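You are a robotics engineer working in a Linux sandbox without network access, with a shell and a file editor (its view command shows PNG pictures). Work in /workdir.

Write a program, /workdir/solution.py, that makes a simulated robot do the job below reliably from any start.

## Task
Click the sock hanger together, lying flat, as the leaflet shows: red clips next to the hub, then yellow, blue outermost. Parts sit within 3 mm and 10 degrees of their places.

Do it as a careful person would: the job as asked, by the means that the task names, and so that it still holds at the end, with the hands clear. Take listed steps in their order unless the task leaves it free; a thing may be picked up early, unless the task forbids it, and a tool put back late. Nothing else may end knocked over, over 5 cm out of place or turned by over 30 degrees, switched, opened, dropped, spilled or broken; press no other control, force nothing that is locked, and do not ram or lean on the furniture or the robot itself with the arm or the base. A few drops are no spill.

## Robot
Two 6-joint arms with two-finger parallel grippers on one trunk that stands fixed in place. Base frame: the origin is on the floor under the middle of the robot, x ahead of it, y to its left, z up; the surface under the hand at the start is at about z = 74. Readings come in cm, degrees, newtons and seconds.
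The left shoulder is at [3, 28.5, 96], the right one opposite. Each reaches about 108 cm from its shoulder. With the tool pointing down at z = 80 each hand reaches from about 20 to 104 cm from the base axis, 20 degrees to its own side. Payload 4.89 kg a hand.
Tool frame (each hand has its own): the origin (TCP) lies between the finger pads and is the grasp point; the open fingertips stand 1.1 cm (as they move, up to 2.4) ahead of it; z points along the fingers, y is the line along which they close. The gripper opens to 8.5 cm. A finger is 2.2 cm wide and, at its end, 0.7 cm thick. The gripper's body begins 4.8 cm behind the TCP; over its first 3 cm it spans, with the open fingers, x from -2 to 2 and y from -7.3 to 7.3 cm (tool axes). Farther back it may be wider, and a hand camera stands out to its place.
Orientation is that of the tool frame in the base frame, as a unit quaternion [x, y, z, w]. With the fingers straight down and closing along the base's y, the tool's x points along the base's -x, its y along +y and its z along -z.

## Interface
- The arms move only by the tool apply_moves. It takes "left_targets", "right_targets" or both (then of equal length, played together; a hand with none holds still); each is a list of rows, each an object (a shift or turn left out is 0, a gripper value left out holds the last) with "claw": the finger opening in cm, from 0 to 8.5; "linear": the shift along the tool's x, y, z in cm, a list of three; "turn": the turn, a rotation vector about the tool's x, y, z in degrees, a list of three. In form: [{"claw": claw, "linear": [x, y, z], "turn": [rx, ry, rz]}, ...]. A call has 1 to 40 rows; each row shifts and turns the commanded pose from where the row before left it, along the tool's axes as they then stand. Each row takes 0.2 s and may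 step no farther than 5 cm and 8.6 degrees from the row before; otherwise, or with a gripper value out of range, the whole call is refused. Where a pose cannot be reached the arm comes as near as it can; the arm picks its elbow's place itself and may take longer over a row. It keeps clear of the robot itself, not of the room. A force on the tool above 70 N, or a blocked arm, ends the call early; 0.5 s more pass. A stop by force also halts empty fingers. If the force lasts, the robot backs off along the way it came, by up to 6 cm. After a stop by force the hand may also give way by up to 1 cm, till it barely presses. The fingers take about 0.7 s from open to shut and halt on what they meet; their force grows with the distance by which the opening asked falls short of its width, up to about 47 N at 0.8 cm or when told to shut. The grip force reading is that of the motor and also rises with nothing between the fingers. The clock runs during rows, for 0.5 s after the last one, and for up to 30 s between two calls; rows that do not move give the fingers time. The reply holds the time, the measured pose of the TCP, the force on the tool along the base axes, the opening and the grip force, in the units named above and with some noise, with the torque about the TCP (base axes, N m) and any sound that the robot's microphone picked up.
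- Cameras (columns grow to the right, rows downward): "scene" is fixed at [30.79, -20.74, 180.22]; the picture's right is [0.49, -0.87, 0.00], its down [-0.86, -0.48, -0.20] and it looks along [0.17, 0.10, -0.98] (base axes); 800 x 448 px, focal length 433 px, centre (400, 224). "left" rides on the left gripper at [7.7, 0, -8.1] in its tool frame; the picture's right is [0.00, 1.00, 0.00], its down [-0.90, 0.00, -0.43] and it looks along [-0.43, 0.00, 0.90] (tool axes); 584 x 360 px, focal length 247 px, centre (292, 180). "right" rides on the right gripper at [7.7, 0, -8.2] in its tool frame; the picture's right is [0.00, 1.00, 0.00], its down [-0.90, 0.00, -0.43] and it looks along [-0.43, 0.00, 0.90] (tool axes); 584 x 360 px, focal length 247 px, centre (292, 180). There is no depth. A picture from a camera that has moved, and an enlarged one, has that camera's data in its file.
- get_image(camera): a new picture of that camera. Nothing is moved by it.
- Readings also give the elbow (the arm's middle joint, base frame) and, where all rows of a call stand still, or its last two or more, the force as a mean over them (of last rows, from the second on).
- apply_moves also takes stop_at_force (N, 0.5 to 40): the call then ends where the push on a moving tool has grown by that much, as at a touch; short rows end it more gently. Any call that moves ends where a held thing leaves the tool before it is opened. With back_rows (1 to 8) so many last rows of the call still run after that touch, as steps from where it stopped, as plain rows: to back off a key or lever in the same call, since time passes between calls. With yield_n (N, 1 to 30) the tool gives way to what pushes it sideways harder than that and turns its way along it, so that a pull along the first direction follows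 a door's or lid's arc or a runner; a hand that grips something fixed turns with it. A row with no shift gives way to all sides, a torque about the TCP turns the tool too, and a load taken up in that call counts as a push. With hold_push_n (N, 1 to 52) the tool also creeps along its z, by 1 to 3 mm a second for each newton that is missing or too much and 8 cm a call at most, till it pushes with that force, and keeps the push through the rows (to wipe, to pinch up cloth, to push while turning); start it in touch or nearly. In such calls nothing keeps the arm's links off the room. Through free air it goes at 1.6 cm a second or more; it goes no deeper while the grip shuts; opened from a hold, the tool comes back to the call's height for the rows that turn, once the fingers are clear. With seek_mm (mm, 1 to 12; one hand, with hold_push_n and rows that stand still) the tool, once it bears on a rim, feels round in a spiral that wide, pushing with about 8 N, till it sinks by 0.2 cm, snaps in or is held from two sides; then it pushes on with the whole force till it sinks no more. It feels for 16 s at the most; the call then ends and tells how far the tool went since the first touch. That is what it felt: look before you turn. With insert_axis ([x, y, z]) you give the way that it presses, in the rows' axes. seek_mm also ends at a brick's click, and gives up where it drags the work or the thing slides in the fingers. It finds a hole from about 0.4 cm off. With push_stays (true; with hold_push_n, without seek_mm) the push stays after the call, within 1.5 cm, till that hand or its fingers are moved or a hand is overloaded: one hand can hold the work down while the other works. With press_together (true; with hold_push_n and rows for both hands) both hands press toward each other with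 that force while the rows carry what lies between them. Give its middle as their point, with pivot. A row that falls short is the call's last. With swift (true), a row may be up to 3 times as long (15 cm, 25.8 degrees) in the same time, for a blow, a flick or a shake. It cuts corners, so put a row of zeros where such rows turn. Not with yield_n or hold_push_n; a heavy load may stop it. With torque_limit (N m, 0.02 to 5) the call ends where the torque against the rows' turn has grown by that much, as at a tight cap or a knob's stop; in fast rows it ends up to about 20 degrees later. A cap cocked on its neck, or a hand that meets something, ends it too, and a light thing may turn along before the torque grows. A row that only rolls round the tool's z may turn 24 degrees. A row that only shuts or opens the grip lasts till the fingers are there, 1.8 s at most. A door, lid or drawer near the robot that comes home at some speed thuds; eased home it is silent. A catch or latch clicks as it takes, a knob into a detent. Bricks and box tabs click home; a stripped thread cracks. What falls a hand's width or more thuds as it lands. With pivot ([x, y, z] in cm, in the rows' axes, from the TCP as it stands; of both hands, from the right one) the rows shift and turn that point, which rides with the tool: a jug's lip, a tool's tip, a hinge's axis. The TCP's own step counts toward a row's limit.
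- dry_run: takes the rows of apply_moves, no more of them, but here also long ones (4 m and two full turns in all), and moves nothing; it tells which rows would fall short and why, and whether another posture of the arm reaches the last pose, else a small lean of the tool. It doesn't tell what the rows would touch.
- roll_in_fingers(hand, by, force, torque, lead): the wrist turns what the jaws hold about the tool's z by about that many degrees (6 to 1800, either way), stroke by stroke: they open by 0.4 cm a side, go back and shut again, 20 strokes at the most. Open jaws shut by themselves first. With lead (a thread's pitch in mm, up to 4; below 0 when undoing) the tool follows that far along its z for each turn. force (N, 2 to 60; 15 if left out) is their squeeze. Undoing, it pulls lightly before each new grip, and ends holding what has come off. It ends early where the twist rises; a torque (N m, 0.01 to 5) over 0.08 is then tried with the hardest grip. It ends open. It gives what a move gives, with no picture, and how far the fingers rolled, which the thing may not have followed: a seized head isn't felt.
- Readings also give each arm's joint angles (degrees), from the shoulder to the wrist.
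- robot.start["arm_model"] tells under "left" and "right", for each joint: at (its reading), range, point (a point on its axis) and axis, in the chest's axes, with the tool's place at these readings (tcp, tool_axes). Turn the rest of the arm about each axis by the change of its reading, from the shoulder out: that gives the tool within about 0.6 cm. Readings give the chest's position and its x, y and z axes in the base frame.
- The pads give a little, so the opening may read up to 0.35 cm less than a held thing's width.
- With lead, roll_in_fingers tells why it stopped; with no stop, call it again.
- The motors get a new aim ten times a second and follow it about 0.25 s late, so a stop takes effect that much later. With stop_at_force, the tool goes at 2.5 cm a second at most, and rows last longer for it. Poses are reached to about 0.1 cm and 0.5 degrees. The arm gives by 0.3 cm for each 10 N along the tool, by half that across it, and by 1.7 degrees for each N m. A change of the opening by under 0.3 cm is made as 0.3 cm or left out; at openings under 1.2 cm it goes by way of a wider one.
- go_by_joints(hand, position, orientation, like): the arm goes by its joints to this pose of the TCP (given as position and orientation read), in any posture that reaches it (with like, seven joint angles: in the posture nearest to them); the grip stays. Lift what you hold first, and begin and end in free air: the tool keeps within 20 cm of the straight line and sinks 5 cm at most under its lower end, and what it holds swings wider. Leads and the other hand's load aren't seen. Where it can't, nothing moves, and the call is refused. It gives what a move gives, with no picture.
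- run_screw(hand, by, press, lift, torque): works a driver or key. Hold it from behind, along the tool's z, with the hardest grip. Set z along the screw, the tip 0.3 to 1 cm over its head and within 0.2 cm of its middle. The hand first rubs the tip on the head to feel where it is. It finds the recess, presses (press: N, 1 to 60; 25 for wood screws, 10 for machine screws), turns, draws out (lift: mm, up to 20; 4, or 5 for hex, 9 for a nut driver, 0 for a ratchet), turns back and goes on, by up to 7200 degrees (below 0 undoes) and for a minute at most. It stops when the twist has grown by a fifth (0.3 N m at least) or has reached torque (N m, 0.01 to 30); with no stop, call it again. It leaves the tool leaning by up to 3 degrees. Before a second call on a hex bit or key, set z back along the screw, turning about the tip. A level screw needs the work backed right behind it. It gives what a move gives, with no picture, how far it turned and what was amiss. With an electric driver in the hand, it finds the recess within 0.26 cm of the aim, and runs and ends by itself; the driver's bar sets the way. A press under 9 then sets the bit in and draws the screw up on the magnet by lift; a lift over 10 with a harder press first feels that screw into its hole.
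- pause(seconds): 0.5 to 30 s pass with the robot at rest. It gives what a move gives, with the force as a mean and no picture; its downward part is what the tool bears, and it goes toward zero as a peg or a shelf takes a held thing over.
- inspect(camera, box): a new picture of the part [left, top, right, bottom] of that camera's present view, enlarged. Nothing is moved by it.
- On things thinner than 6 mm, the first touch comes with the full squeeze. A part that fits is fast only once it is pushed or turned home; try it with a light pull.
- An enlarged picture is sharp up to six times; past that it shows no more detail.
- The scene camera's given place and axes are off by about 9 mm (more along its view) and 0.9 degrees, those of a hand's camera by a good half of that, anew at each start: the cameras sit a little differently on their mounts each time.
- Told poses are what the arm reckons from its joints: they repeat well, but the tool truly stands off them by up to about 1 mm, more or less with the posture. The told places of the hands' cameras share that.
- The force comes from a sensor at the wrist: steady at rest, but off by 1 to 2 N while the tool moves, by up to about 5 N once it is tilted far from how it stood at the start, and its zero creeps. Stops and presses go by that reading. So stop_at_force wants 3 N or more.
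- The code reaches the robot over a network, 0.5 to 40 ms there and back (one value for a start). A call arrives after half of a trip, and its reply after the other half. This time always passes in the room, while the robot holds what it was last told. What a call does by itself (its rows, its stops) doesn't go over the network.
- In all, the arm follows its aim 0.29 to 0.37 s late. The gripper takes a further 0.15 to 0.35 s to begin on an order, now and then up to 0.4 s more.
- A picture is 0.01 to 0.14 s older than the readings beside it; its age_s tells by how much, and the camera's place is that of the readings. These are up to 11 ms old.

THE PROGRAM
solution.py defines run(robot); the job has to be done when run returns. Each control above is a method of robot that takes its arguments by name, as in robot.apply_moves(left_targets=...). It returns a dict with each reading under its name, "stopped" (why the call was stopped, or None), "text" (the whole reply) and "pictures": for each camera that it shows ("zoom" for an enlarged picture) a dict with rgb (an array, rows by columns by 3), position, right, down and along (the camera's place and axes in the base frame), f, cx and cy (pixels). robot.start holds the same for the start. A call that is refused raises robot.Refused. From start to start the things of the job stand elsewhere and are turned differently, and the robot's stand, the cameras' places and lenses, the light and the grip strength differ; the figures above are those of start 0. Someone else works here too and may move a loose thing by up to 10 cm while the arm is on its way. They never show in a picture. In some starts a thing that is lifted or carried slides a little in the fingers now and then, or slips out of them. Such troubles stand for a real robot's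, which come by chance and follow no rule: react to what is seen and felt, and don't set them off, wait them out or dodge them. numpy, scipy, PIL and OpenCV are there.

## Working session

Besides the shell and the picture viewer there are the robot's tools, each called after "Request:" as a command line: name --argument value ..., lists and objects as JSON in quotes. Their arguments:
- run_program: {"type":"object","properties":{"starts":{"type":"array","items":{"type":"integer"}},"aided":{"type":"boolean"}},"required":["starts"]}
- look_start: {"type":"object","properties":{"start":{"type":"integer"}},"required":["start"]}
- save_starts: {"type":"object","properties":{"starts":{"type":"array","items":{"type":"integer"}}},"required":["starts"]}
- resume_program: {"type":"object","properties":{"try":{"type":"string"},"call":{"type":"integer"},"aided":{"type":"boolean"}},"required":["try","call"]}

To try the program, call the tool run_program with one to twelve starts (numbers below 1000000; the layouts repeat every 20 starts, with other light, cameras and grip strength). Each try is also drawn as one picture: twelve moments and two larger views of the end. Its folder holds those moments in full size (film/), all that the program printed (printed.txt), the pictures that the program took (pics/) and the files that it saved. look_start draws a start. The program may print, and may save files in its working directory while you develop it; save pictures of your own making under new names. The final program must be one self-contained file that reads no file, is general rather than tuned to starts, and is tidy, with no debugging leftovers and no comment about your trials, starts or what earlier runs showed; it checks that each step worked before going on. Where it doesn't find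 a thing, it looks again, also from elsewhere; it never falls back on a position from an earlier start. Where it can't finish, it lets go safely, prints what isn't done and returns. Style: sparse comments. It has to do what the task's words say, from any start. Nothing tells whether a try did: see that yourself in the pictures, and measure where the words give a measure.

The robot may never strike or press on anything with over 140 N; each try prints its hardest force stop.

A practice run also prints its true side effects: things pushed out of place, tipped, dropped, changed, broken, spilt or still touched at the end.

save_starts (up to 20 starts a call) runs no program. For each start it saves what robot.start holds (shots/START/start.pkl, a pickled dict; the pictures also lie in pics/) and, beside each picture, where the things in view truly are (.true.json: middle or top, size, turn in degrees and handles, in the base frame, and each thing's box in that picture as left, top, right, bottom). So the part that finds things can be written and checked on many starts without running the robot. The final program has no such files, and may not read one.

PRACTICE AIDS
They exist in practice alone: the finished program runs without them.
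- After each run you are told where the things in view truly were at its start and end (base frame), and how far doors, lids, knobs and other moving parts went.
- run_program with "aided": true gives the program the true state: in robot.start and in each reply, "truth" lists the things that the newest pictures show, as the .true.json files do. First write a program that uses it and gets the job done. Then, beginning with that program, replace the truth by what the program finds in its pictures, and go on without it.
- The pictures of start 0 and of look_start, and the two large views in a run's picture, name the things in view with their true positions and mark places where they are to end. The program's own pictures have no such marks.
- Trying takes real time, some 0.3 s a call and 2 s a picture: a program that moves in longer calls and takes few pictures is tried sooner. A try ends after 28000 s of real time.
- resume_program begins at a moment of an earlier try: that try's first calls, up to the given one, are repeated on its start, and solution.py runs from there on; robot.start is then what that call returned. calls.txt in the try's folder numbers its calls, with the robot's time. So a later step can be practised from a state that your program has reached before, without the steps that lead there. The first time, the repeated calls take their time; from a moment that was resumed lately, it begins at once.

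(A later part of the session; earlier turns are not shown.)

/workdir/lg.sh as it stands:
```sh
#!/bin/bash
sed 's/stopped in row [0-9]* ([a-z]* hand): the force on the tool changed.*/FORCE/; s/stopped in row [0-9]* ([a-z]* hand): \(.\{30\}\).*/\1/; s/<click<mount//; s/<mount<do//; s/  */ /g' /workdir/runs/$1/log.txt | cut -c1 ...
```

Request:
run_program --starts '[15,19,21,22,24,27,1,2,4,6,7,9]'

```text
start 15: the program ran to its end; ended at 743 s after 415 calls; force stops 0; side effects: none; picture: runs/014_start15/film.png
truly, at the start (base frame, cm): hanger hub middle [47.1, -0.5, 75.0], turned -83.0 degrees; left hanger arm middle [45.8, 36.3, 75.2], turned 2.0 degrees; right hanger arm middle [45.6, 30.9, 75.2], turned 2.0 degrees; hanger hook middle [51.9, 25.2, 75.2], turned -88.0 degrees; hub cover middle [38.4, 24.9, 75.0], turned -88.0 degrees; red sock clip middle [55.7, -26.3, 75.1], turned -86.0 degrees; yellow sock clip middle [43.5, -37.6, 75.1], turned -86.0 degrees; blue sock clip middle [43.1, -32.4, 75.1], turned -86.0 degrees; red sock clip middle [56.5, -36.6, 75.1], turned -86.0 degrees; yellow sock clip middle [42.7, -27.2, 75.1], turned -86.0 degrees; blue sock clip middle [56.1, -31.4, 75.1], turned -86.0 degrees; grey arm tray middle [45.8, 30.3, 74.5], turned -88.0 degrees; sock hanger leaflet middle [77.7, -9.2, 87.3], turned -84.0 degrees; grey clip tray middle [48.4, -32.0, 74.5], turned -86.0 degrees
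truly, at the end (base frame, cm): hanger hub middle [47.2, -0.8, 75.1], turned -85.0 degrees; left hanger arm middle [46.1, 8.6, 74.7], turned -85.0 degrees; right hanger arm middle [48.0, -10.1, 74.7], turned -83.0 degrees; hanger hook middle [54.1, -0.1, 74.7], turned -84.0 degrees; hub cover middle [47.2, -0.8, 76.0], turned -118.0 degrees; red sock clip middle [44.2, -8.3, 74.6], turned -83.0 degrees; yellow sock clip middle [44.2, -34.6, 75.1], turned -87.0 degrees; blue sock clip middle [43.1, -32.5, 75.1], turned -87.0 degrees; red sock clip middle [42.7, 6.0, 74.6], turned -85.0 degrees; yellow sock clip middle [44.7, -12.7, 74.6], turned -84.0 degrees; blue sock clip middle [56.1, -31.5, 75.1], turned -86.0 degrees; grey clip tray middle [48.4, -32.0, 74.5], turned -86.0 degrees; grey arm tray middle [45.8, 30.3, 74.5], turned -88.0 degrees
Trying again: the right arm slipped out
Trying again: the left arm slipped out
Trying again: the left arm is not where it was
Trying again: the left arm needs another grip
Trying again: the hook slipped out
Trying again: the cover slipped out
Trying again: the red clip of the left arm slipped out
Trying again: the red clip of the left arm is not where it was
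Trying again: the yellow clip of the left arm slipped out
Trying again: the fingers did not get the yellow clip of the left arm
Trying again: the fingers did not get the yellow clip of the left arm
Trying again: the fingers did not get the yellow clip of the left arm
Trying again: the fingers did not get the yellow clip of the left arm
Trying again: the yellow clip of the left arm had to be drawn clear
Trying again: the fingers did not get the yellow clip of the left arm
Trying again: the fingers did not get the yellow clip of the left arm
Trying again: the fingers did not get the yellow clip of the left arm
Trying again: the fingers did not get the yellow clip of the left arm
Trying again: the yellow clip of the left arm had to be drawn clear
Trying again: the fingers did not get the yellow clip of the left arm
Trying again: the fingers did not get the yellow clip of the left arm
Trying again: the fingers did not get the yellow clip of the left arm
Trying again: the fingers did not get the yellow clip of the left arm
Trying again: the yellow clip of the left arm had to be drawn clear
Stopped: the yellow clip of the left arm had to be drawn clear
Not clicked on: yellow clip of the left arm, blue clip of the right arm, blue clip of the left arm

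start 19: the program ran to its end; ended at 916 s after 534 calls; force stops 0; side effects: none; picture: runs/014_start19/film.png
truly, at the start (base frame, cm): hanger hub middle [67.2, 5.4, 75.0], turned -76.0 degrees; left hanger arm middle [60.6, 45.6, 75.2], turned -3.0 degrees; right hanger arm middle [59.9, 40.2, 75.2], turned -3.0 degrees; hanger hook middle [65.7, 34.1, 75.2], turned -93.0 degrees; hub cover middle [55.2, 33.6, 75.0], turned 154.0 degrees; red sock clip middle [68.3, -17.8, 75.1], turned -89.0 degrees; yellow sock clip middle [55.6, -28.4, 75.1], turned -89.0 degrees; blue sock clip middle [55.4, -23.2, 75.1], turned -89.0 degrees; red sock clip middle [68.6, -28.1, 75.1], turned -89.0 degrees; yellow sock clip middle [55.3, -18.0, 75.1], turned -89.0 degrees; blue sock clip middle [68.4, -22.9, 75.1], turned -89.0 degrees; grey clip tray middle [60.7, -23.1, 74.5], turned -89.0 degrees; grey arm tray middle [60.0, 39.7, 74.5], turned -93.0 degrees; sock hanger leaflet middle [90.8, 8.5, 87.3], turned -77.0 degrees
truly, at the end (base frame, cm): hanger hub middle [59.8, 9.2, 75.1], turned -72.0 degrees; left hanger arm middle [56.6, 18.0, 74.7], turned -71.0 degrees; right hanger arm middle [62.6, 0.2, 74.7], turned -71.0 degrees; hanger hook middle [66.4, 11.3, 74.7], turned -72.0 degrees; hub cover middle [59.8, 9.2, 76.0], turned 126.0 degrees; red sock clip middle [58.4, 1.3, 74.6], turned -72.0 degrees; yellow sock clip middle [56.4, -8.9, 74.9], turned -169.0 degrees; blue sock clip middle [55.4, -23.2, 75.1], turned -89.0 degrees; red sock clip middle [53.9, 14.7, 74.6], turned -71.0 degrees; yellow sock clip middle [59.9, -3.0, 74.6], turned -71.0 degrees; blue sock clip middle [68.4, -23.0, 75.1], turned -89.0 degrees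; grey arm tray middle [59.0, 39.5, 74.5], turned -85.0 degrees; grey clip tray middle [60.7, -23.1, 74.5], turned -89.0 degrees
Trying again: the hub is not where it was
Trying again: the right arm slipped out
Trying again: the left arm slipped out
Trying again: the hook slipped out
Trying again: the cover slipped out
Trying again: the fingers did not get the cover
Trying again: the fingers did not get the cover
Trying again: the fingers did not get the cover
Trying again: the fingers did not get the cover
Trying again: the cover had to be drawn clear
Trying again: the red clip of the right arm slipped out
Trying again: the red clip of the left arm slipped out
Trying again: the red clip of the left arm needs another grip
Trying again: the red clip of the left arm needs another grip
Trying again: the red clip of the left arm needs another grip
Trying again: the fingers did not get the red clip of the left arm
Trying again: the red clip of the left arm needs another grip
Trying again: the yellow clip of the left arm slipped out
Trying again: the fingers did not get the yellow clip of the left arm
Trying again: the fingers did not get the yellow clip of the left arm
Trying again: the fingers did not get the yellow clip of the left arm
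Trying again: the fingers did not get the yellow clip of the left arm
Trying again: the yellow clip of the left arm had to be drawn clear
Trying again: the fingers did not get the yellow clip of the left arm
Trying again: the fingers did not get the yellow clip of the left arm
Trying again: the fingers did not get the yellow clip of the left arm
Trying again: the fingers did not get the yellow clip of the left arm
Trying again: the yellow clip of the left arm had to be drawn clear
Trying again: the fingers did not get the yellow clip of the left arm
Trying again: the fingers did not get the yellow clip of the left arm
Trying again: the fingers did not get the yellow clip of the left arm
Trying again: the fingers did not get the yellow clip of the left arm
Trying again: the yellow clip of the left arm had to be drawn clear
Stopped: the yellow clip of the left arm had to be drawn clear
Not clicked on: yellow clip of the left arm, blue clip of the right arm, blue clip of the left arm

start 21: the program ran to its end; ended at 1039 s after 572 calls; force stops 0; side effects: none; picture: runs/014_start21/film.png
truly, at the start (base frame, cm): hanger hub middle [63.8, 1.7, 75.0], turned -76.0 degrees; left hanger arm middle [63.1, 35.8, 75.2], turned -6.0 degrees; right hanger arm middle [62.1, 30.5, 75.2], turned -6.0 degrees; hanger hook middle [67.6, 24.0, 75.2], turned -96.0 degrees; hub cover middle [54.2, 25.6, 75.0], turned -96.0 degrees; red sock clip middle [69.3, -27.9, 75.1], turned -95.0 degrees; yellow sock clip middle [55.4, -37.1, 75.1], turned -95.0 degrees; blue sock clip middle [55.9, -31.9, 75.1], turned -95.0 degrees; red sock clip middle [68.4, -38.3, 75.1], turned -95.0 degrees; yellow sock clip middle [56.4, -26.7, 75.1], turned -95.0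 degrees; blue sock clip middle [68.9, -33.1, 75.1], turned -95.0 degrees; grey arm tray middle [62.3, 29.9, 74.5], turned -96.0 degrees; grey clip tray middle [61.2, -32.4, 74.5], turned -95.0 degrees; sock hanger leaflet middle [89.3, -4.7, 87.3], turned -90.0 degrees
truly, at the end (base frame, cm): hanger hub middle [62.9, -0.3, 75.1], turned -66.0 degrees; left hanger arm middle [58.8, 8.2, 74.7], turned -65.0 degrees; right hanger arm middle [66.6, -8.9, 74.7], turned -65.0 degrees; hanger hook middle [69.2, 2.5, 74.7], turned -67.0 degrees; hub cover middle [62.9, -0.3, 76.0], turned -175.0 degrees; red sock clip middle [56.4, 4.6, 74.6], turned -65.0 degrees; yellow sock clip middle [54.5, 8.7, 74.6], turned -65.0 degrees; blue sock clip middle [66.1, -16.5, 74.6], turned -66.0 degrees; red sock clip middle [62.3, -8.3, 74.6], turned -66.0 degrees; yellow sock clip middle [64.2, -12.5, 74.6], turned -65.0 degrees; blue sock clip middle [52.7, 12.8, 74.6], turned -65.0 degrees; grey clip tray middle [61.2, -32.4, 74.5], turned -95.0 degrees; grey arm tray middle [62.3, 29.9, 74.5], turned -96.0 degrees
Trying again: the right arm slipped out
Trying again: the left arm slipped out
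Trying again: the hook slipped out
Trying again: the cover slipped out
Trying again: the fingers did not get the cover
Trying again: the red clip of the left arm slipped out
Trying again: the fingers did not get the red clip of the left arm
Trying again: the fingers did not get the red clip of the left arm
Trying again: the fingers did not get the red clip of the left arm
Trying again: the fingers did not get the red clip of the left arm
Trying again: the red clip of the left arm had to be drawn clear
Trying again: the yellow clip of the right arm slipped out
Trying again: the yellow clip of the left arm slipped out
Trying again: the blue clip of the right arm slipped out
Trying again: the blue clip of the left arm slipped out
Trying again: the blue clip of the left arm needs another grip
Trying again: the fingers did not get the blue clip of the left arm
Trying again: the fingers did not get the blue clip of the left arm
Trying again: the fingers did not get the blue clip of the left arm
Trying again: the fingers did not get the blue clip of the left arm
Trying again: the blue clip of the left arm had to be drawn clear
Trying again: the fingers did not get the blue clip of the left arm
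Trying again: the fingers did not get the blue clip of the left arm
Trying again: the blue clip of the left arm slipped out
Trying again: the blue clip of the left arm needs another grip
Trying again: the blue clip of the left arm needs another grip
Trying again: the blue clip of the left arm needs another grip
Trying again: the blue clip of the left arm needs another grip
The hanger is clicked together.

start 22: the program ran to its end; ended at 719 s after 417 calls; force stops 1, the hardest at 70 N; side effects: none; picture: runs/014_start22/film.png
truly, at the start (base frame, cm): hanger hub middle [49.7, 11.0, 75.0], turned -77.0 degrees; left hanger arm middle [45.2, 45.7, 75.2], turned 2.0 degrees; right hanger arm middle [44.9, 40.3, 75.2], turned 2.0 degrees; hanger hook middle [51.3, 34.6, 75.2], turned -88.0 degrees; hub cover middle [37.8, 34.3, 75.0], turned -88.0 degrees; red sock clip middle [52.7, -19.3, 75.1], turned -93.0 degrees; yellow sock clip middle [39.2, -29.0, 75.1], turned -93.0 degrees; blue sock clip middle [39.5, -23.8, 75.1], turned -93.0 degrees; red sock clip middle [52.2, -29.7, 75.1], turned -93.0 degrees; yellow sock clip middle [39.7, -18.6, 75.1], turned -93.0 degrees; blue sock clip middle [52.5, -24.5, 75.1], turned -93.0 degrees; grey clip tray middle [44.7, -24.1, 74.5], turned -93.0 degrees; grey arm tray middle [45.2, 39.7, 74.5], turned -88.0 degrees; sock hanger leaflet middle [75.6, 6.3, 87.3], turned -81.0 degrees
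truly, at the end (base frame, cm): hanger hub middle [42.1, 8.3, 75.1], turned -80.0 degrees; left hanger arm middle [40.0, 17.5, 74.7], turned -78.0 degrees; right hanger arm middle [43.4, -1.0, 74.7], turned -81.0 degrees; hanger hook middle [48.8, 9.6, 74.7], turned -79.0 degrees; hub cover middle [42.1, 8.3, 76.0], turned -117.0 degrees; red sock clip middle [39.5, 0.7, 74.6], turned -81.0 degrees; yellow sock clip middle [39.2, -29.1, 75.1], turned -93.0 degrees; blue sock clip middle [39.5, -23.9, 75.1], turned -93.0 degrees; red sock clip middle [36.9, 14.5, 74.6], turned -78.0 degrees; yellow sock clip middle [46.0, -10.9, 74.9], turned -2.0 degrees; blue sock clip middle [52.4, -24.5, 75.1], turned -93.0 degrees; grey arm tray middle [45.2, 39.7, 74.5], turned -88.0 degrees; grey clip tray middle [44.7, -24.2, 74.5], turned -93.0 degrees
Trying again: the hub is not where it was
Trying again: the right arm slipped out
Trying again: the left arm slipped out
Trying again: the hook slipped out
Trying again: the cover slipped out
Trying again: the red clip of the right arm slipped out
Trying again: the yellow clip of the right arm slipped out
Trying again: the fingers did not get the yellow clip of the right arm
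Trying again: the fingers did not get the yellow clip of the right arm
Trying again: the fingers did not get the yellow clip of the right arm
Trying again: the fingers did not get the yellow clip of the right arm
Trying again: the yellow clip of the right arm had to be drawn clear
Trying again: the fingers did not get the yellow clip of the right arm
Trying again: the fingers did not get the yellow clip of the right arm
Trying again: the fingers did not get the yellow clip of the right arm
Trying again: the fingers did not get the yellow clip of the right arm
Trying again: the yellow clip of the right arm had to be drawn clear
Trying again: the fingers did not get the yellow clip of the right arm
Trying again: the fingers did not get the yellow clip of the right arm
Trying again: the fingers did not get the yellow clip of the right arm
Trying again: the fingers did not get the yellow clip of the right arm
Trying again: the yellow clip of the right arm had to be drawn clear
Stopped: the yellow clip of the right arm had to be drawn clear
Not clicked on: yellow clip of the right arm, yellow clip of the left arm, blue clip of the right arm, blue clip of the left arm

start 24: the program ran to its end; ended at 837 s after 485 calls; force stops 0; side effects: none; picture: runs/014_start24/film.png
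truly, at the start (base frame, cm): hanger hub middle [63.5, 6.3, 75.0], turned -87.0 degrees; left hanger arm middle [65.5, 46.2, 75.2], turned -2.0 degrees; right hanger arm middle [65.0, 40.8, 75.2], turned -2.0 degrees; hanger hook middle [71.0, 34.8, 75.2], turned -92.0 degrees; hub cover middle [57.5, 35.2, 75.0], turned -92.0 degrees; red sock clip middle [69.7, -17.9, 75.1], turned -92.0 degrees; yellow sock clip middle [56.3, -27.7, 75.1], turned -92.0 degrees; blue sock clip middle [56.5, -22.5, 75.1], turned -92.0 degrees; red sock clip middle [69.3, -28.3, 75.1], turned -92.0 degrees; yellow sock clip middle [56.8, -17.3, 75.1], turned -92.0 degrees; blue sock clip middle [69.5, -23.1, 75.1], turned -92.0 degrees; grey clip tray middle [61.8, -22.7, 74.5], turned -92.0 degrees; grey arm tray middle [65.2, 40.2, 74.5], turned -92.0 degrees
truly, at the end (base frame, cm): hanger hub middle [62.9, 9.2, 75.1], turned -71.0 degrees; left hanger arm middle [59.7, 18.1, 74.7], turned -71.0 degrees; right hanger arm middle [65.8, 0.3, 74.7], turned -71.0 degrees; hanger hook middle [69.4, 11.5, 74.7], turned -70.0 degrees; hub cover middle [62.9, 9.2, 76.0], turned -135.0 degrees; red sock clip middle [61.6, 1.3, 74.6], turned -70.0 degrees; yellow sock clip middle [63.1, -3.0, 74.6], turned -70.0 degrees; blue sock clip middle [56.6, -22.5, 75.1], turned -92.0 degrees; red sock clip middle [57.0, 14.7, 74.6], turned -71.0 degrees; yellow sock clip middle [51.8, 9.6, 74.6], turned 82.0 degrees; blue sock clip middle [69.5, -23.1, 75.1], turned -92.0 degrees; grey arm tray middle [65.2, 40.2, 74.5], turned -92.0 degrees; grey clip tray middle [61.8, -22.7, 74.5], turned -92.0 degrees
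Trying again: the right arm slipped out
Trying again: the left arm slipped out
Trying again: the left arm slipped out
Trying again: the hook slipped out
Trying again: the cover slipped out
Trying again: the red clip of the right arm slipped out
Trying again: the red clip of the left arm slipped out
Trying again: the yellow clip of the left arm slipped out
Trying again: the fingers did not get the yellow clip of the left arm
Trying again: the fingers did not get the yellow clip of the left arm
Trying again: the yellow clip of the left arm slipped out
Trying again: the fingers did not get the yellow clip of the left arm
Trying again: the fingers did not get the yellow clip of the left arm
Trying again: the fingers did not get the yellow clip of the left arm
Trying again: the fingers did not get the yellow clip of the left arm
Trying again: the yellow clip of the left arm had to be drawn clear
Trying again: the yellow clip of the left arm needs another grip
Trying again: the yellow clip of the left arm needs another grip
Trying again: the fingers did not get the yellow clip of the left arm
Trying again: the fingers did not get the yellow clip of the left arm
Trying again: the fingers did not get the yellow clip of the left arm
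Trying again: the fingers did not get the yellow clip of the left arm
Trying again: the yellow clip of the left arm had to be drawn clear
Stopped: the yellow clip of the left arm had to be drawn clear
Not clicked on: yellow clip of the left arm, blue clip of the right arm, blue clip of the left arm

start 27: the program ran to its end; ended at 748 s after 427 calls; force stops 2, the hardest at 142 N; side effects: none; picture: runs/014_start27/film.png
truly, at the start (base frame, cm): hanger hub middle [46.9, 2.3, 75.0], turned -110.0 degrees; left hanger arm middle [45.3, 41.2, 75.2], turned -3.0 degrees; right hanger arm middle [44.7, 35.8, 75.2], turned -3.0 degrees; hanger hook middle [50.5, 29.6, 75.2], turned -93.0 degrees; hub cover middle [37.1, 30.4, 75.0], turned -93.0 degrees; red sock clip middle [55.8, -21.5, 75.1], turned -82.0 degrees; yellow sock clip middle [44.3, -33.6, 75.1], turned -82.0 degrees; blue sock clip middle [43.6, -28.4, 75.1], turned -82.0 degrees; red sock clip middle [57.2, -31.8, 75.1], turned -82.0 degrees; yellow sock clip middle [42.9, -23.3, 75.1], turned -82.0 degrees; blue sock clip middle [56.5, -26.7, 75.1], turned -82.0 degrees; sock hanger leaflet middle [71.3, 7.4, 87.3], turned -89.0 degrees; grey clip tray middle [48.8, -27.7, 74.5], turned -82.0 degrees; grey arm tray middle [44.8, 35.2, 74.5], turned -93.0 degrees
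truly, at the end (base frame, cm): hanger hub middle [44.4, 4.0, 75.0], turned -117.0 degrees; left hanger arm middle [48.4, 12.5, 74.7], turned -117.0 degrees; right hanger arm middle [39.9, -4.3, 74.7], turned -117.0 degrees; hanger hook middle [50.5, 0.9, 74.7], turned -117.0 degrees; hub cover middle [44.4, 4.0, 76.0], turned 173.0 degrees; red sock clip middle [37.7, -0.6, 74.6], turned -117.0 degrees; yellow sock clip middle [46.2, 16.1, 74.6], turned -117.0 degrees; blue sock clip middle [48.3, 20.1, 74.6], turned -117.0 degrees; red sock clip middle [44.2, 12.1, 74.6], turned -117.0 degrees; yellow sock clip middle [35.7, -4.6, 74.6], turned -118.0 degrees; blue sock clip middle [33.7, -8.7, 74.6], turned -116.0 degrees; grey arm tray middle [44.8, 35.2, 74.5], turned -93.0 degrees; grey clip tray middle [48.8, -27.7, 74.5], turned -82.0 degrees
Trying again: the right arm slipped out
Trying again: the left arm slipped out
Trying again: the hook slipped out
Trying again: the cover slipped out
Trying again: the cover slipped out
Trying again: the yellow clip of the right arm slipped out
Trying again: the fingers did not get the yellow clip of the right arm
Trying again: the fingers did not get the yellow clip of the right arm
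Trying again: the fingers did not get the yellow clip of the right arm
Trying again: the fingers did not get the yellow clip of the right arm
Trying again: the yellow clip of the right arm had to be drawn clear
Trying again: the yellow clip of the left arm slipped out
Trying again: the fingers did not get the yellow clip of the left arm
Trying again: the yellow clip of the left arm is not where it was
Trying again: the yellow clip of the left arm is not where it was
Trying again: the hub is not where it was
Trying again: the blue clip of the right arm slipped out
The hanger is clicked together.

start 1: the program ran to its end; ended at 561 s after 303 calls; force stops 0; side effects: none; picture: runs/014_start1/film.png
truly, at the start (base frame, cm): hanger hub middle [63.8, 1.7, 75.0], turned -76.0 degrees; left hanger arm middle [63.1, 35.8, 75.2], turned -6.0 degrees; right hanger arm middle [62.1, 30.5, 75.2], turned -6.0 degrees; hanger hook middle [67.6, 24.0, 75.2], turned -96.0 degrees; hub cover middle [54.2, 25.6, 75.0], turned -96.0 degrees; red sock clip middle [69.3, -27.9, 75.1], turned -95.0 degrees; yellow sock clip middle [55.4, -37.1, 75.1], turned -95.0 degrees; blue sock clip middle [55.9, -31.9, 75.1], turned -95.0 degrees; red sock clip middle [68.4, -38.3, 75.1], turned -95.0 degrees; yellow sock clip middle [56.4, -26.7, 75.1], turned -95.0 degrees; blue sock clip middle [68.9, -33.1, 75.1], turned -95.0 degrees; grey clip tray middle [61.2, -32.4, 74.5], turned -95.0 degrees; grey arm tray middle [62.3, 29.9, 74.5], turned -96.0 degrees; sock hanger leaflet middle [89.3, -4.7, 87.3], turned -90.0 degrees
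truly, at the end (base frame, cm): hanger hub middle [63.6, 0.4, 75.1], turned -57.0 degrees; left hanger arm middle [58.2, 8.0, 74.7], turned -56.0 degrees; right hanger arm middle [68.5, -7.7, 74.7], turned -57.0 degrees; hanger hook middle [69.4, 4.1, 74.7], turned -57.0 degrees; hub cover middle [63.6, 0.4, 76.0], turned -155.0 degrees; red sock clip middle [64.2, -7.7, 74.6], turned -57.0 degrees; yellow sock clip middle [53.9, 7.8, 74.6], turned -56.0 degrees; blue sock clip middle [51.4, 11.6, 74.6], turned -56.0 degrees; red sock clip middle [56.5, 4.1, 74.6], turned -55.0 degrees; yellow sock clip middle [66.6, -11.5, 74.6], turned -57.0 degrees; blue sock clip middle [69.1, -15.3, 74.6], turned -57.0 degrees; grey clip tray middle [61.2, -32.4, 74.5], turned -95.0 degrees; grey arm tray middle [62.3, 29.9, 74.5], turned -96.0 degrees
Trying again: the right arm was rolled
Trying again: the left arm was rolled
Trying again: the red clip of the left arm was rolled
Trying again: the yellow clip of the left arm was rolled
The hanger is clicked together.

start 2: the program ran to its end; ended at 501 s after 294 calls; force stops 0; side effects: none; picture: runs/014_start2/film.png
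truly, at the start (base frame, cm): hanger hub middle [49.7, 11.0, 75.0], turned -77.0 degrees; left hanger arm middle [45.2, 45.7, 75.2], turned 2.0 degrees; right hanger arm middle [44.9, 40.3, 75.2], turned 2.0 degrees; hanger hook middle [51.3, 34.6, 75.2], turned -88.0 degrees; hub cover middle [37.8, 34.3, 75.0], turned -88.0 degrees; red sock clip middle [52.7, -19.3, 75.1], turned -93.0 degrees; yellow sock clip middle [39.2, -29.0, 75.1], turned -93.0 degrees; blue sock clip middle [39.5, -23.8, 75.1], turned -93.0 degrees; red sock clip middle [52.2, -29.7, 75.1], turned -93.0 degrees; yellow sock clip middle [39.7, -18.6, 75.1], turned -93.0 degrees; blue sock clip middle [52.5, -24.5, 75.1], turned -93.0 degrees; grey clip tray middle [44.7, -24.1, 74.5], turned -93.0 degrees; sock hanger leaflet middle [75.6, 6.3, 87.3], turned -81.0 degrees; grey arm tray middle [45.2, 39.7, 74.5], turned -88.0 degrees
truly, at the end (base frame, cm): hanger hub middle [48.1, 10.0, 75.1], turned -65.0 degrees; left hanger arm middle [43.9, 18.4, 74.7], turned -64.0 degrees; right hanger arm middle [51.8, 1.3, 74.7], turned -66.0 degrees; hanger hook middle [54.4, 12.8, 74.7], turned -65.0 degrees; hub cover middle [48.1, 10.0, 76.0], turned -121.0 degrees; red sock clip middle [47.5, 1.9, 74.6], turned -66.0 degrees; yellow sock clip middle [39.7, 18.8, 74.6], turned -65.0 degrees; blue sock clip middle [37.7, 22.9, 74.6], turned -65.0 degrees; red sock clip middle [41.6, 14.7, 74.6], turned -64.0 degrees; yellow sock clip middle [49.3, -2.2, 74.6], turned -66.0 degrees; blue sock clip middle [51.2, -6.3, 74.6], turned -66.0 degrees; grey arm tray middle [45.2, 39.7, 74.5], turned -88.0 degrees; grey clip tray middle [44.7, -24.1, 74.5], turned -93.0 degrees
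Trying again: the right arm was rolled
Trying again: the left arm was rolled
Trying again: the red clip of the right arm was rolled
Trying again: the blue clip of the right arm was rolled
The hanger is clicked together.

start 4: the program ran to its end; ended at 447 s after 277 calls; force stops 0; side effects: none; picture: runs/014_start4/film.png
truly, at the start (base frame, cm): hanger hub middle [63.5, 6.3, 75.0], turned -87.0 degrees; left hanger arm middle [65.5, 46.2, 75.2], turned -2.0 degrees; right hanger arm middle [65.0, 40.8, 75.2], turned -2.0 degrees; hanger hook middle [71.0, 34.8, 75.2], turned -92.0 degrees; hub cover middle [57.5, 35.2, 75.0], turned -92.0 degrees; red sock clip middle [69.7, -17.9, 75.1], turned -92.0 degrees; yellow sock clip middle [56.3, -27.7, 75.1], turned -92.0 degrees; blue sock clip middle [56.5, -22.5, 75.1], turned -92.0 degrees; red sock clip middle [69.3, -28.3, 75.1], turned -92.0 degrees; yellow sock clip middle [56.8, -17.3, 75.1], turned -92.0 degrees; blue sock clip middle [69.5, -23.1, 75.1], turned -92.0 degrees; grey arm tray middle [65.2, 40.2, 74.5], turned -92.0 degrees; grey clip tray middle [61.8, -22.7, 74.5], turned -92.0 degrees; sock hanger leaflet middle [93.6, 2.3, 87.3], turned -74.0 degrees
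truly, at the end (base frame, cm): hanger hub middle [63.7, 8.5, 75.1], turned -84.0 degrees; left hanger arm middle [62.3, 17.8, 74.7], turned -83.0 degrees; right hanger arm middle [64.2, -0.9, 74.7], turned -86.0 degrees; hanger hook middle [70.5, 9.3, 74.7], turned -83.0 degrees; hub cover middle [63.7, 8.5, 76.0], turned -113.0 degrees; red sock clip middle [60.4, 1.2, 74.6], turned -86.0 degrees; yellow sock clip middle [58.5, 19.6, 74.6], turned -83.0 degrees; blue sock clip middle [61.1, -7.8, 74.6], turned -86.0 degrees; red sock clip middle [59.0, 15.1, 74.6], turned -83.0 degrees; yellow sock clip middle [60.8, -3.3, 74.6], turned -86.0 degrees; blue sock clip middle [57.9, 24.0, 74.6], turned -83.0 degrees; grey arm tray middle [65.2, 40.2, 74.5], turned -92.0 degrees
The hanger is clicked together.

start 6: the program ran to its end; ended at 613 s after 356 calls; force stops 0; side effects: none; picture: runs/014_start6/film.png
truly, at the start (base frame, cm): hanger hub middle [64.8, -0.3, 75.0], turned -109.0 degrees; left hanger arm middle [60.2, 36.2, 75.2], turned 2.0 degrees; right hanger arm middle [60.0, 30.8, 75.2], turned 2.0 degrees; hanger hook middle [66.3, 25.1, 75.2], turned -88.0 degrees; hub cover middle [52.2, 24.0, 75.0], turned -47.0 degrees; red sock clip middle [66.5, -27.1, 75.1], turned -89.0 degrees; yellow sock clip middle [53.7, -37.6, 75.1], turned -89.0 degrees; blue sock clip middle [53.6, -32.4, 75.1], turned -89.0 degrees; red sock clip middle [66.7, -37.5, 75.1], turned -89.0 degrees; yellow sock clip middle [53.5, -27.2, 75.1], turned -89.0 degrees; blue sock clip middle [66.6, -32.3, 75.1], turned -89.0 degrees; grey clip tray middle [58.9, -32.4, 74.5], turned -89.0 degrees; grey arm tray middle [60.2, 30.2, 74.5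], turned -88.0 degrees; sock hanger leaflet middle [87.8, -5.5, 87.3], turned -83.0 degrees
truly, at the end (base frame, cm): hanger hub middle [60.9, -1.6, 75.1], turned -117.0 degrees; left hanger arm middle [64.9, 6.9, 74.7], turned -117.0 degrees; right hanger arm middle [56.4, -9.9, 74.7], turned -117.0 degrees; hanger hook middle [67.0, -4.7, 74.7], turned -117.0 degrees; hub cover middle [60.9, -1.6, 76.0], turned -71.0 degrees; red sock clip middle [54.2, -6.2, 74.6], turned -117.0 degrees; yellow sock clip middle [62.6, 10.5, 74.6], turned -117.0 degrees; blue sock clip middle [64.6, 14.5, 74.6], turned -116.0 degrees; red sock clip middle [60.6, 6.5, 74.6], turned -117.0 degrees; yellow sock clip middle [52.2, -10.2, 74.6], turned -116.0 degrees; blue sock clip middle [50.2, -14.2, 74.6], turned -117.0 degrees; grey clip tray middle [58.9, -32.4, 74.5], turned -89.0 degrees; grey arm tray middle [60.3, 30.3, 74.5], turned -89.0 degrees
Trying again: the right arm slipped out
Trying again: the right arm slipped out
Trying again: the left arm slipped out
Trying again: the red clip of the right arm did not click
The hanger is clicked together.

start 7: the program ran to its end; ended at 789 s after 420 calls; force stops 0; side effects: none; picture: runs/014_start7/film.png
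truly, at the start (base frame, cm): hanger hub middle [46.9, 2.3, 75.0], turned -110.0 degrees; left hanger arm middle [45.3, 41.2, 75.2], turned -3.0 degrees; right hanger arm middle [44.7, 35.8, 75.2], turned -3.0 degrees; hanger hook middle [50.5, 29.6, 75.2], turned -93.0 degrees; hub cover middle [37.1, 30.4, 75.0], turned -93.0 degrees; red sock clip middle [55.8, -21.5, 75.1], turned -82.0 degrees; yellow sock clip middle [44.3, -33.6, 75.1], turned -82.0 degrees; blue sock clip middle [43.6, -28.4, 75.1], turned -82.0 degrees; red sock clip middle [57.2, -31.8, 75.1], turned -82.0 degrees; yellow sock clip middle [42.9, -23.3, 75.1], turned -82.0 degrees; blue sock clip middle [56.5, -26.7, 75.1], turned -82.0 degrees; sock hanger leaflet middle [71.3, 7.4, 87.3], turned -89.0 degrees; grey clip tray middle [48.8, -27.7, 74.5], turned -82.0 degrees; grey arm tray middle [44.8, 35.2, 74.5], turned -93.0 degrees
truly, at the end (base frame, cm): hanger hub middle [43.8, 4.5, 75.1], turned -100.0 degrees; left hanger arm middle [45.3, 13.8, 74.7], turned -101.0 degrees; right hanger arm middle [41.8, -4.7, 74.7], turned -100.0 degrees; hanger hook middle [50.5, 3.2, 74.7], turned -101.0 degrees; hub cover middle [43.8, 4.5, 76.0], turned 163.0 degrees; red sock clip middle [38.7, -1.8, 74.6], turned -100.0 degrees; yellow sock clip middle [42.1, 16.6, 74.6], turned -102.0 degrees; blue sock clip middle [43.0, 21.0, 74.6], turned -100.0 degrees; red sock clip middle [41.3, 12.2, 74.6], turned -100.0 degrees; yellow sock clip middle [37.9, -6.2, 74.6], turned -100.0 degrees; blue sock clip middle [37.1, -10.7, 74.6], turned -100.0 degrees; grey arm tray middle [44.8, 35.2, 74.5], turned -93.0 degrees; grey clip tray middle [48.8, -27.7, 74.5], turned -82.0 degrees
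Trying again: the hub is not where it was
Trying again: the left arm slipped out
Trying again: the hub is not where it was
Trying again: the hub is not where it was
Trying again: the hub is not where it was
Trying again: the hub is not where it was
Trying again: the hub is not where it was
The hanger is clicked together.

start 9: the program ran to its end; ended at 696 s after 362 calls; force stops 0; side effects: none; picture: runs/014_start9/film.png
truly, at the start (base frame, cm): hanger hub middle [64.1, -2.0, 75.0], turned -94.0 degrees; left hanger arm middle [61.6, 36.1, 75.2], turned 12.0 degrees; right hanger arm middle [62.3, 30.8, 75.2], turned 12.0 degrees; hanger hook middle [69.5, 26.3, 75.2], turned -78.0 degrees; hub cover middle [56.3, 23.6, 75.0], turned -78.0 degrees; red sock clip middle [68.1, -28.4, 75.1], turned -88.0 degrees; yellow sock clip middle [55.5, -39.2, 75.1], turned -88.0 degrees; blue sock clip middle [55.3, -34.0, 75.1], turned -88.0 degrees; red sock clip middle [68.4, -38.8, 75.1], turned -88.0 degrees; yellow sock clip middle [55.1, -28.9, 75.1], turned -88.0 degrees; blue sock clip middle [68.3, -33.6, 75.1], turned -88.0 degrees; grey arm tray middle [62.6, 30.3, 74.5], turned -78.0 degrees; grey clip tray middle [60.6, -33.9, 74.5], turned -88.0 degrees; sock hanger leaflet middle [92.1, 1.3, 87.3], turned -85.0 degrees
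truly, at the end (base frame, cm): hanger hub middle [61.7, -3.9, 75.1], turned -88.0 degrees; left hanger arm middle [61.1, 5.5, 74.7], turned -87.0 degrees; right hanger arm middle [61.9, -13.3, 74.7], turned -87.0 degrees; hanger hook middle [68.6, -3.6, 74.7], turned -88.0 degrees; hub cover middle [61.7, -3.9, 76.0], turned -166.0 degrees; red sock clip middle [58.1, -11.1, 74.6], turned -88.0 degrees; yellow sock clip middle [57.4, 7.6, 74.6], turned -88.0 degrees; blue sock clip middle [57.2, 12.0, 74.6], turned -87.0 degrees; red sock clip middle [57.6, 3.1, 74.6], turned -87.0 degrees; yellow sock clip middle [58.3, -15.6, 74.6], turned -87.0 degrees; blue sock clip middle [58.5, -20.1, 74.6], turned -87.0 degrees; grey clip tray middle [60.6, -33.9, 74.5], turned -88.0 degrees; grey arm tray middle [62.6, 30.3, 74.5], turned -78.0 degrees
Trying again: the hub is not where it was
Trying again: the left arm slipped out
Trying again: the hub is not where it was
Trying again: the red clip of the right arm is not where it was
Trying again: the hub is not where it was
Trying again: the hub is not where it was
The hanger is clicked together.
```

```bash
cd /workdir && for s in 27 22; do echo == $s; grep -n 'stopped in' runs/014_start$s/log.txt | grep -v 'force on the tool changed' | cut -c1-400; done; ls runs | tail -13
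```

```text
== 27
275:    t335 l move<carry<thread [46.14  6.55 80.12] yaw 8 miss [-1.55  4.28 -0.14] F [-0.5  0.1 -0.2] w 1.8 stopped in row 15 (left hand): the held thing left the tool; the commanded pose is now the measured one ['stopped in row 15 (left hand): the held thing left the tool; the commanded pose is now the measured one']
492:    t570 l grip<pick<click [43.67 14.35 78.49] yaw -7 miss [0.04 0.05 0.14] F [-0.4 -0.3 -0.1] w 0.0 stopped in row 2 (left hand): the force on the tool passed its limit at 70 N (the readings are from after the stop); the commanded pose is now the measured one ['stopped in row 2 (left hand): the force on the tool passed its limit at 70 N (the readings are from after the stop); the commanded po
531:    t600 l grip<pick<click [43.95 12.88 78.3 ] yaw 3 miss [-0.01 -0.03 -0.01] F [-0.9  0.2  0.4] w 0.0 stopped in row 1 (left hand): the force on the tool passed its limit at 142 N (the readings are from after the stop); the commanded pose is now the measured one ['stopped in row 1 (left hand): the force on the tool passed its limit at 142 N (the readings are from after the stop); the commande
== 22
481:    t511 r grip<pick<click [ 44.   -11.64  78.23] yaw 19 miss [-0.02  0.01  0.06] F [-1.1 -0.3  1.2] w 0.0 stopped in row 2 (right hand): the force on the tool passed its limit at 70 N (the readings are from after the stop); the commanded pose is now the measured one ['stopped in row 2 (right hand): the force on the tool passed its limit at 70 N (the readings are from after the stop); the comm
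013_start27
014_start1
014_start15
014_start19
014_start2
014_start21
014_start22
014_start24
014_start27
014_start4
014_start6
014_start7
014_start9
```

```bash
cd /workdir && ./lg.sh 014_start27 | grep -n -E 'SABOT|>>>|MOUNTED'
```

```text
73:SABOTAGE dropped right arm at 0.94
76:>>> Trying again: the right arm slipped out
154:MOUNTED right arm real 231
167:SABOTAGE dropped left arm at 0.48
170:>>> Trying again: the left arm slipped out
211:MOUNTED left arm real 306
221:SABOTAGE dropped hook at 0.76
224:>>> Trying again: the hook slipped out
252:MOUNTED hook real 364
262:SABOTAGE dropped cover at 0.33
265:>>> Trying again: the cover slipped out
278:>>> Trying again: the cover slipped out
312:MOUNTED cover real 439
337:MOUNTED red clip of the right arm real 480
361:MOUNTED red clip of the left arm real 520
372:SABOTAGE dropped yellow clip of the right arm at 0.42
375:>>> Trying again: the yellow clip of the right arm slipped out
387:>>> Trying again: the fingers did not get the yellow clip of the right arm
397:>>> Trying again: the fingers did not get the yellow clip of the right arm
408:>>> Trying again: the fingers did not get the yellow clip of the right arm
418:>>> Trying again: the fingers did not get the yellow clip of the right arm
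427:>>> Trying again: the yellow clip of the right arm had to be drawn clear
450:MOUNTED yellow clip of the right arm real 635
461:SABOTAGE dropped yellow clip of the left arm at 0.91
464:>>> Trying again: the yellow clip of the left arm slipped out
499:>>> Trying again: the fingers did not get the yellow clip of the left arm
504:>>> Trying again: the yellow clip of the left arm is not where it was
538:>>> Trying again: the yellow clip of the left arm is not where it was
556:>>> Trying again: the hub is not where it was
584:MOUNTED yellow clip of the left arm real 794
596:SABOTAGE dropped blue clip of the right arm at 0.30
599:>>> Trying again: the blue clip of the right arm slipped out
642:MOUNTED blue clip of the right arm real 865
665:MOUNTED blue clip of the left arm real 905
667:>>> The hanger is clicked together.
```

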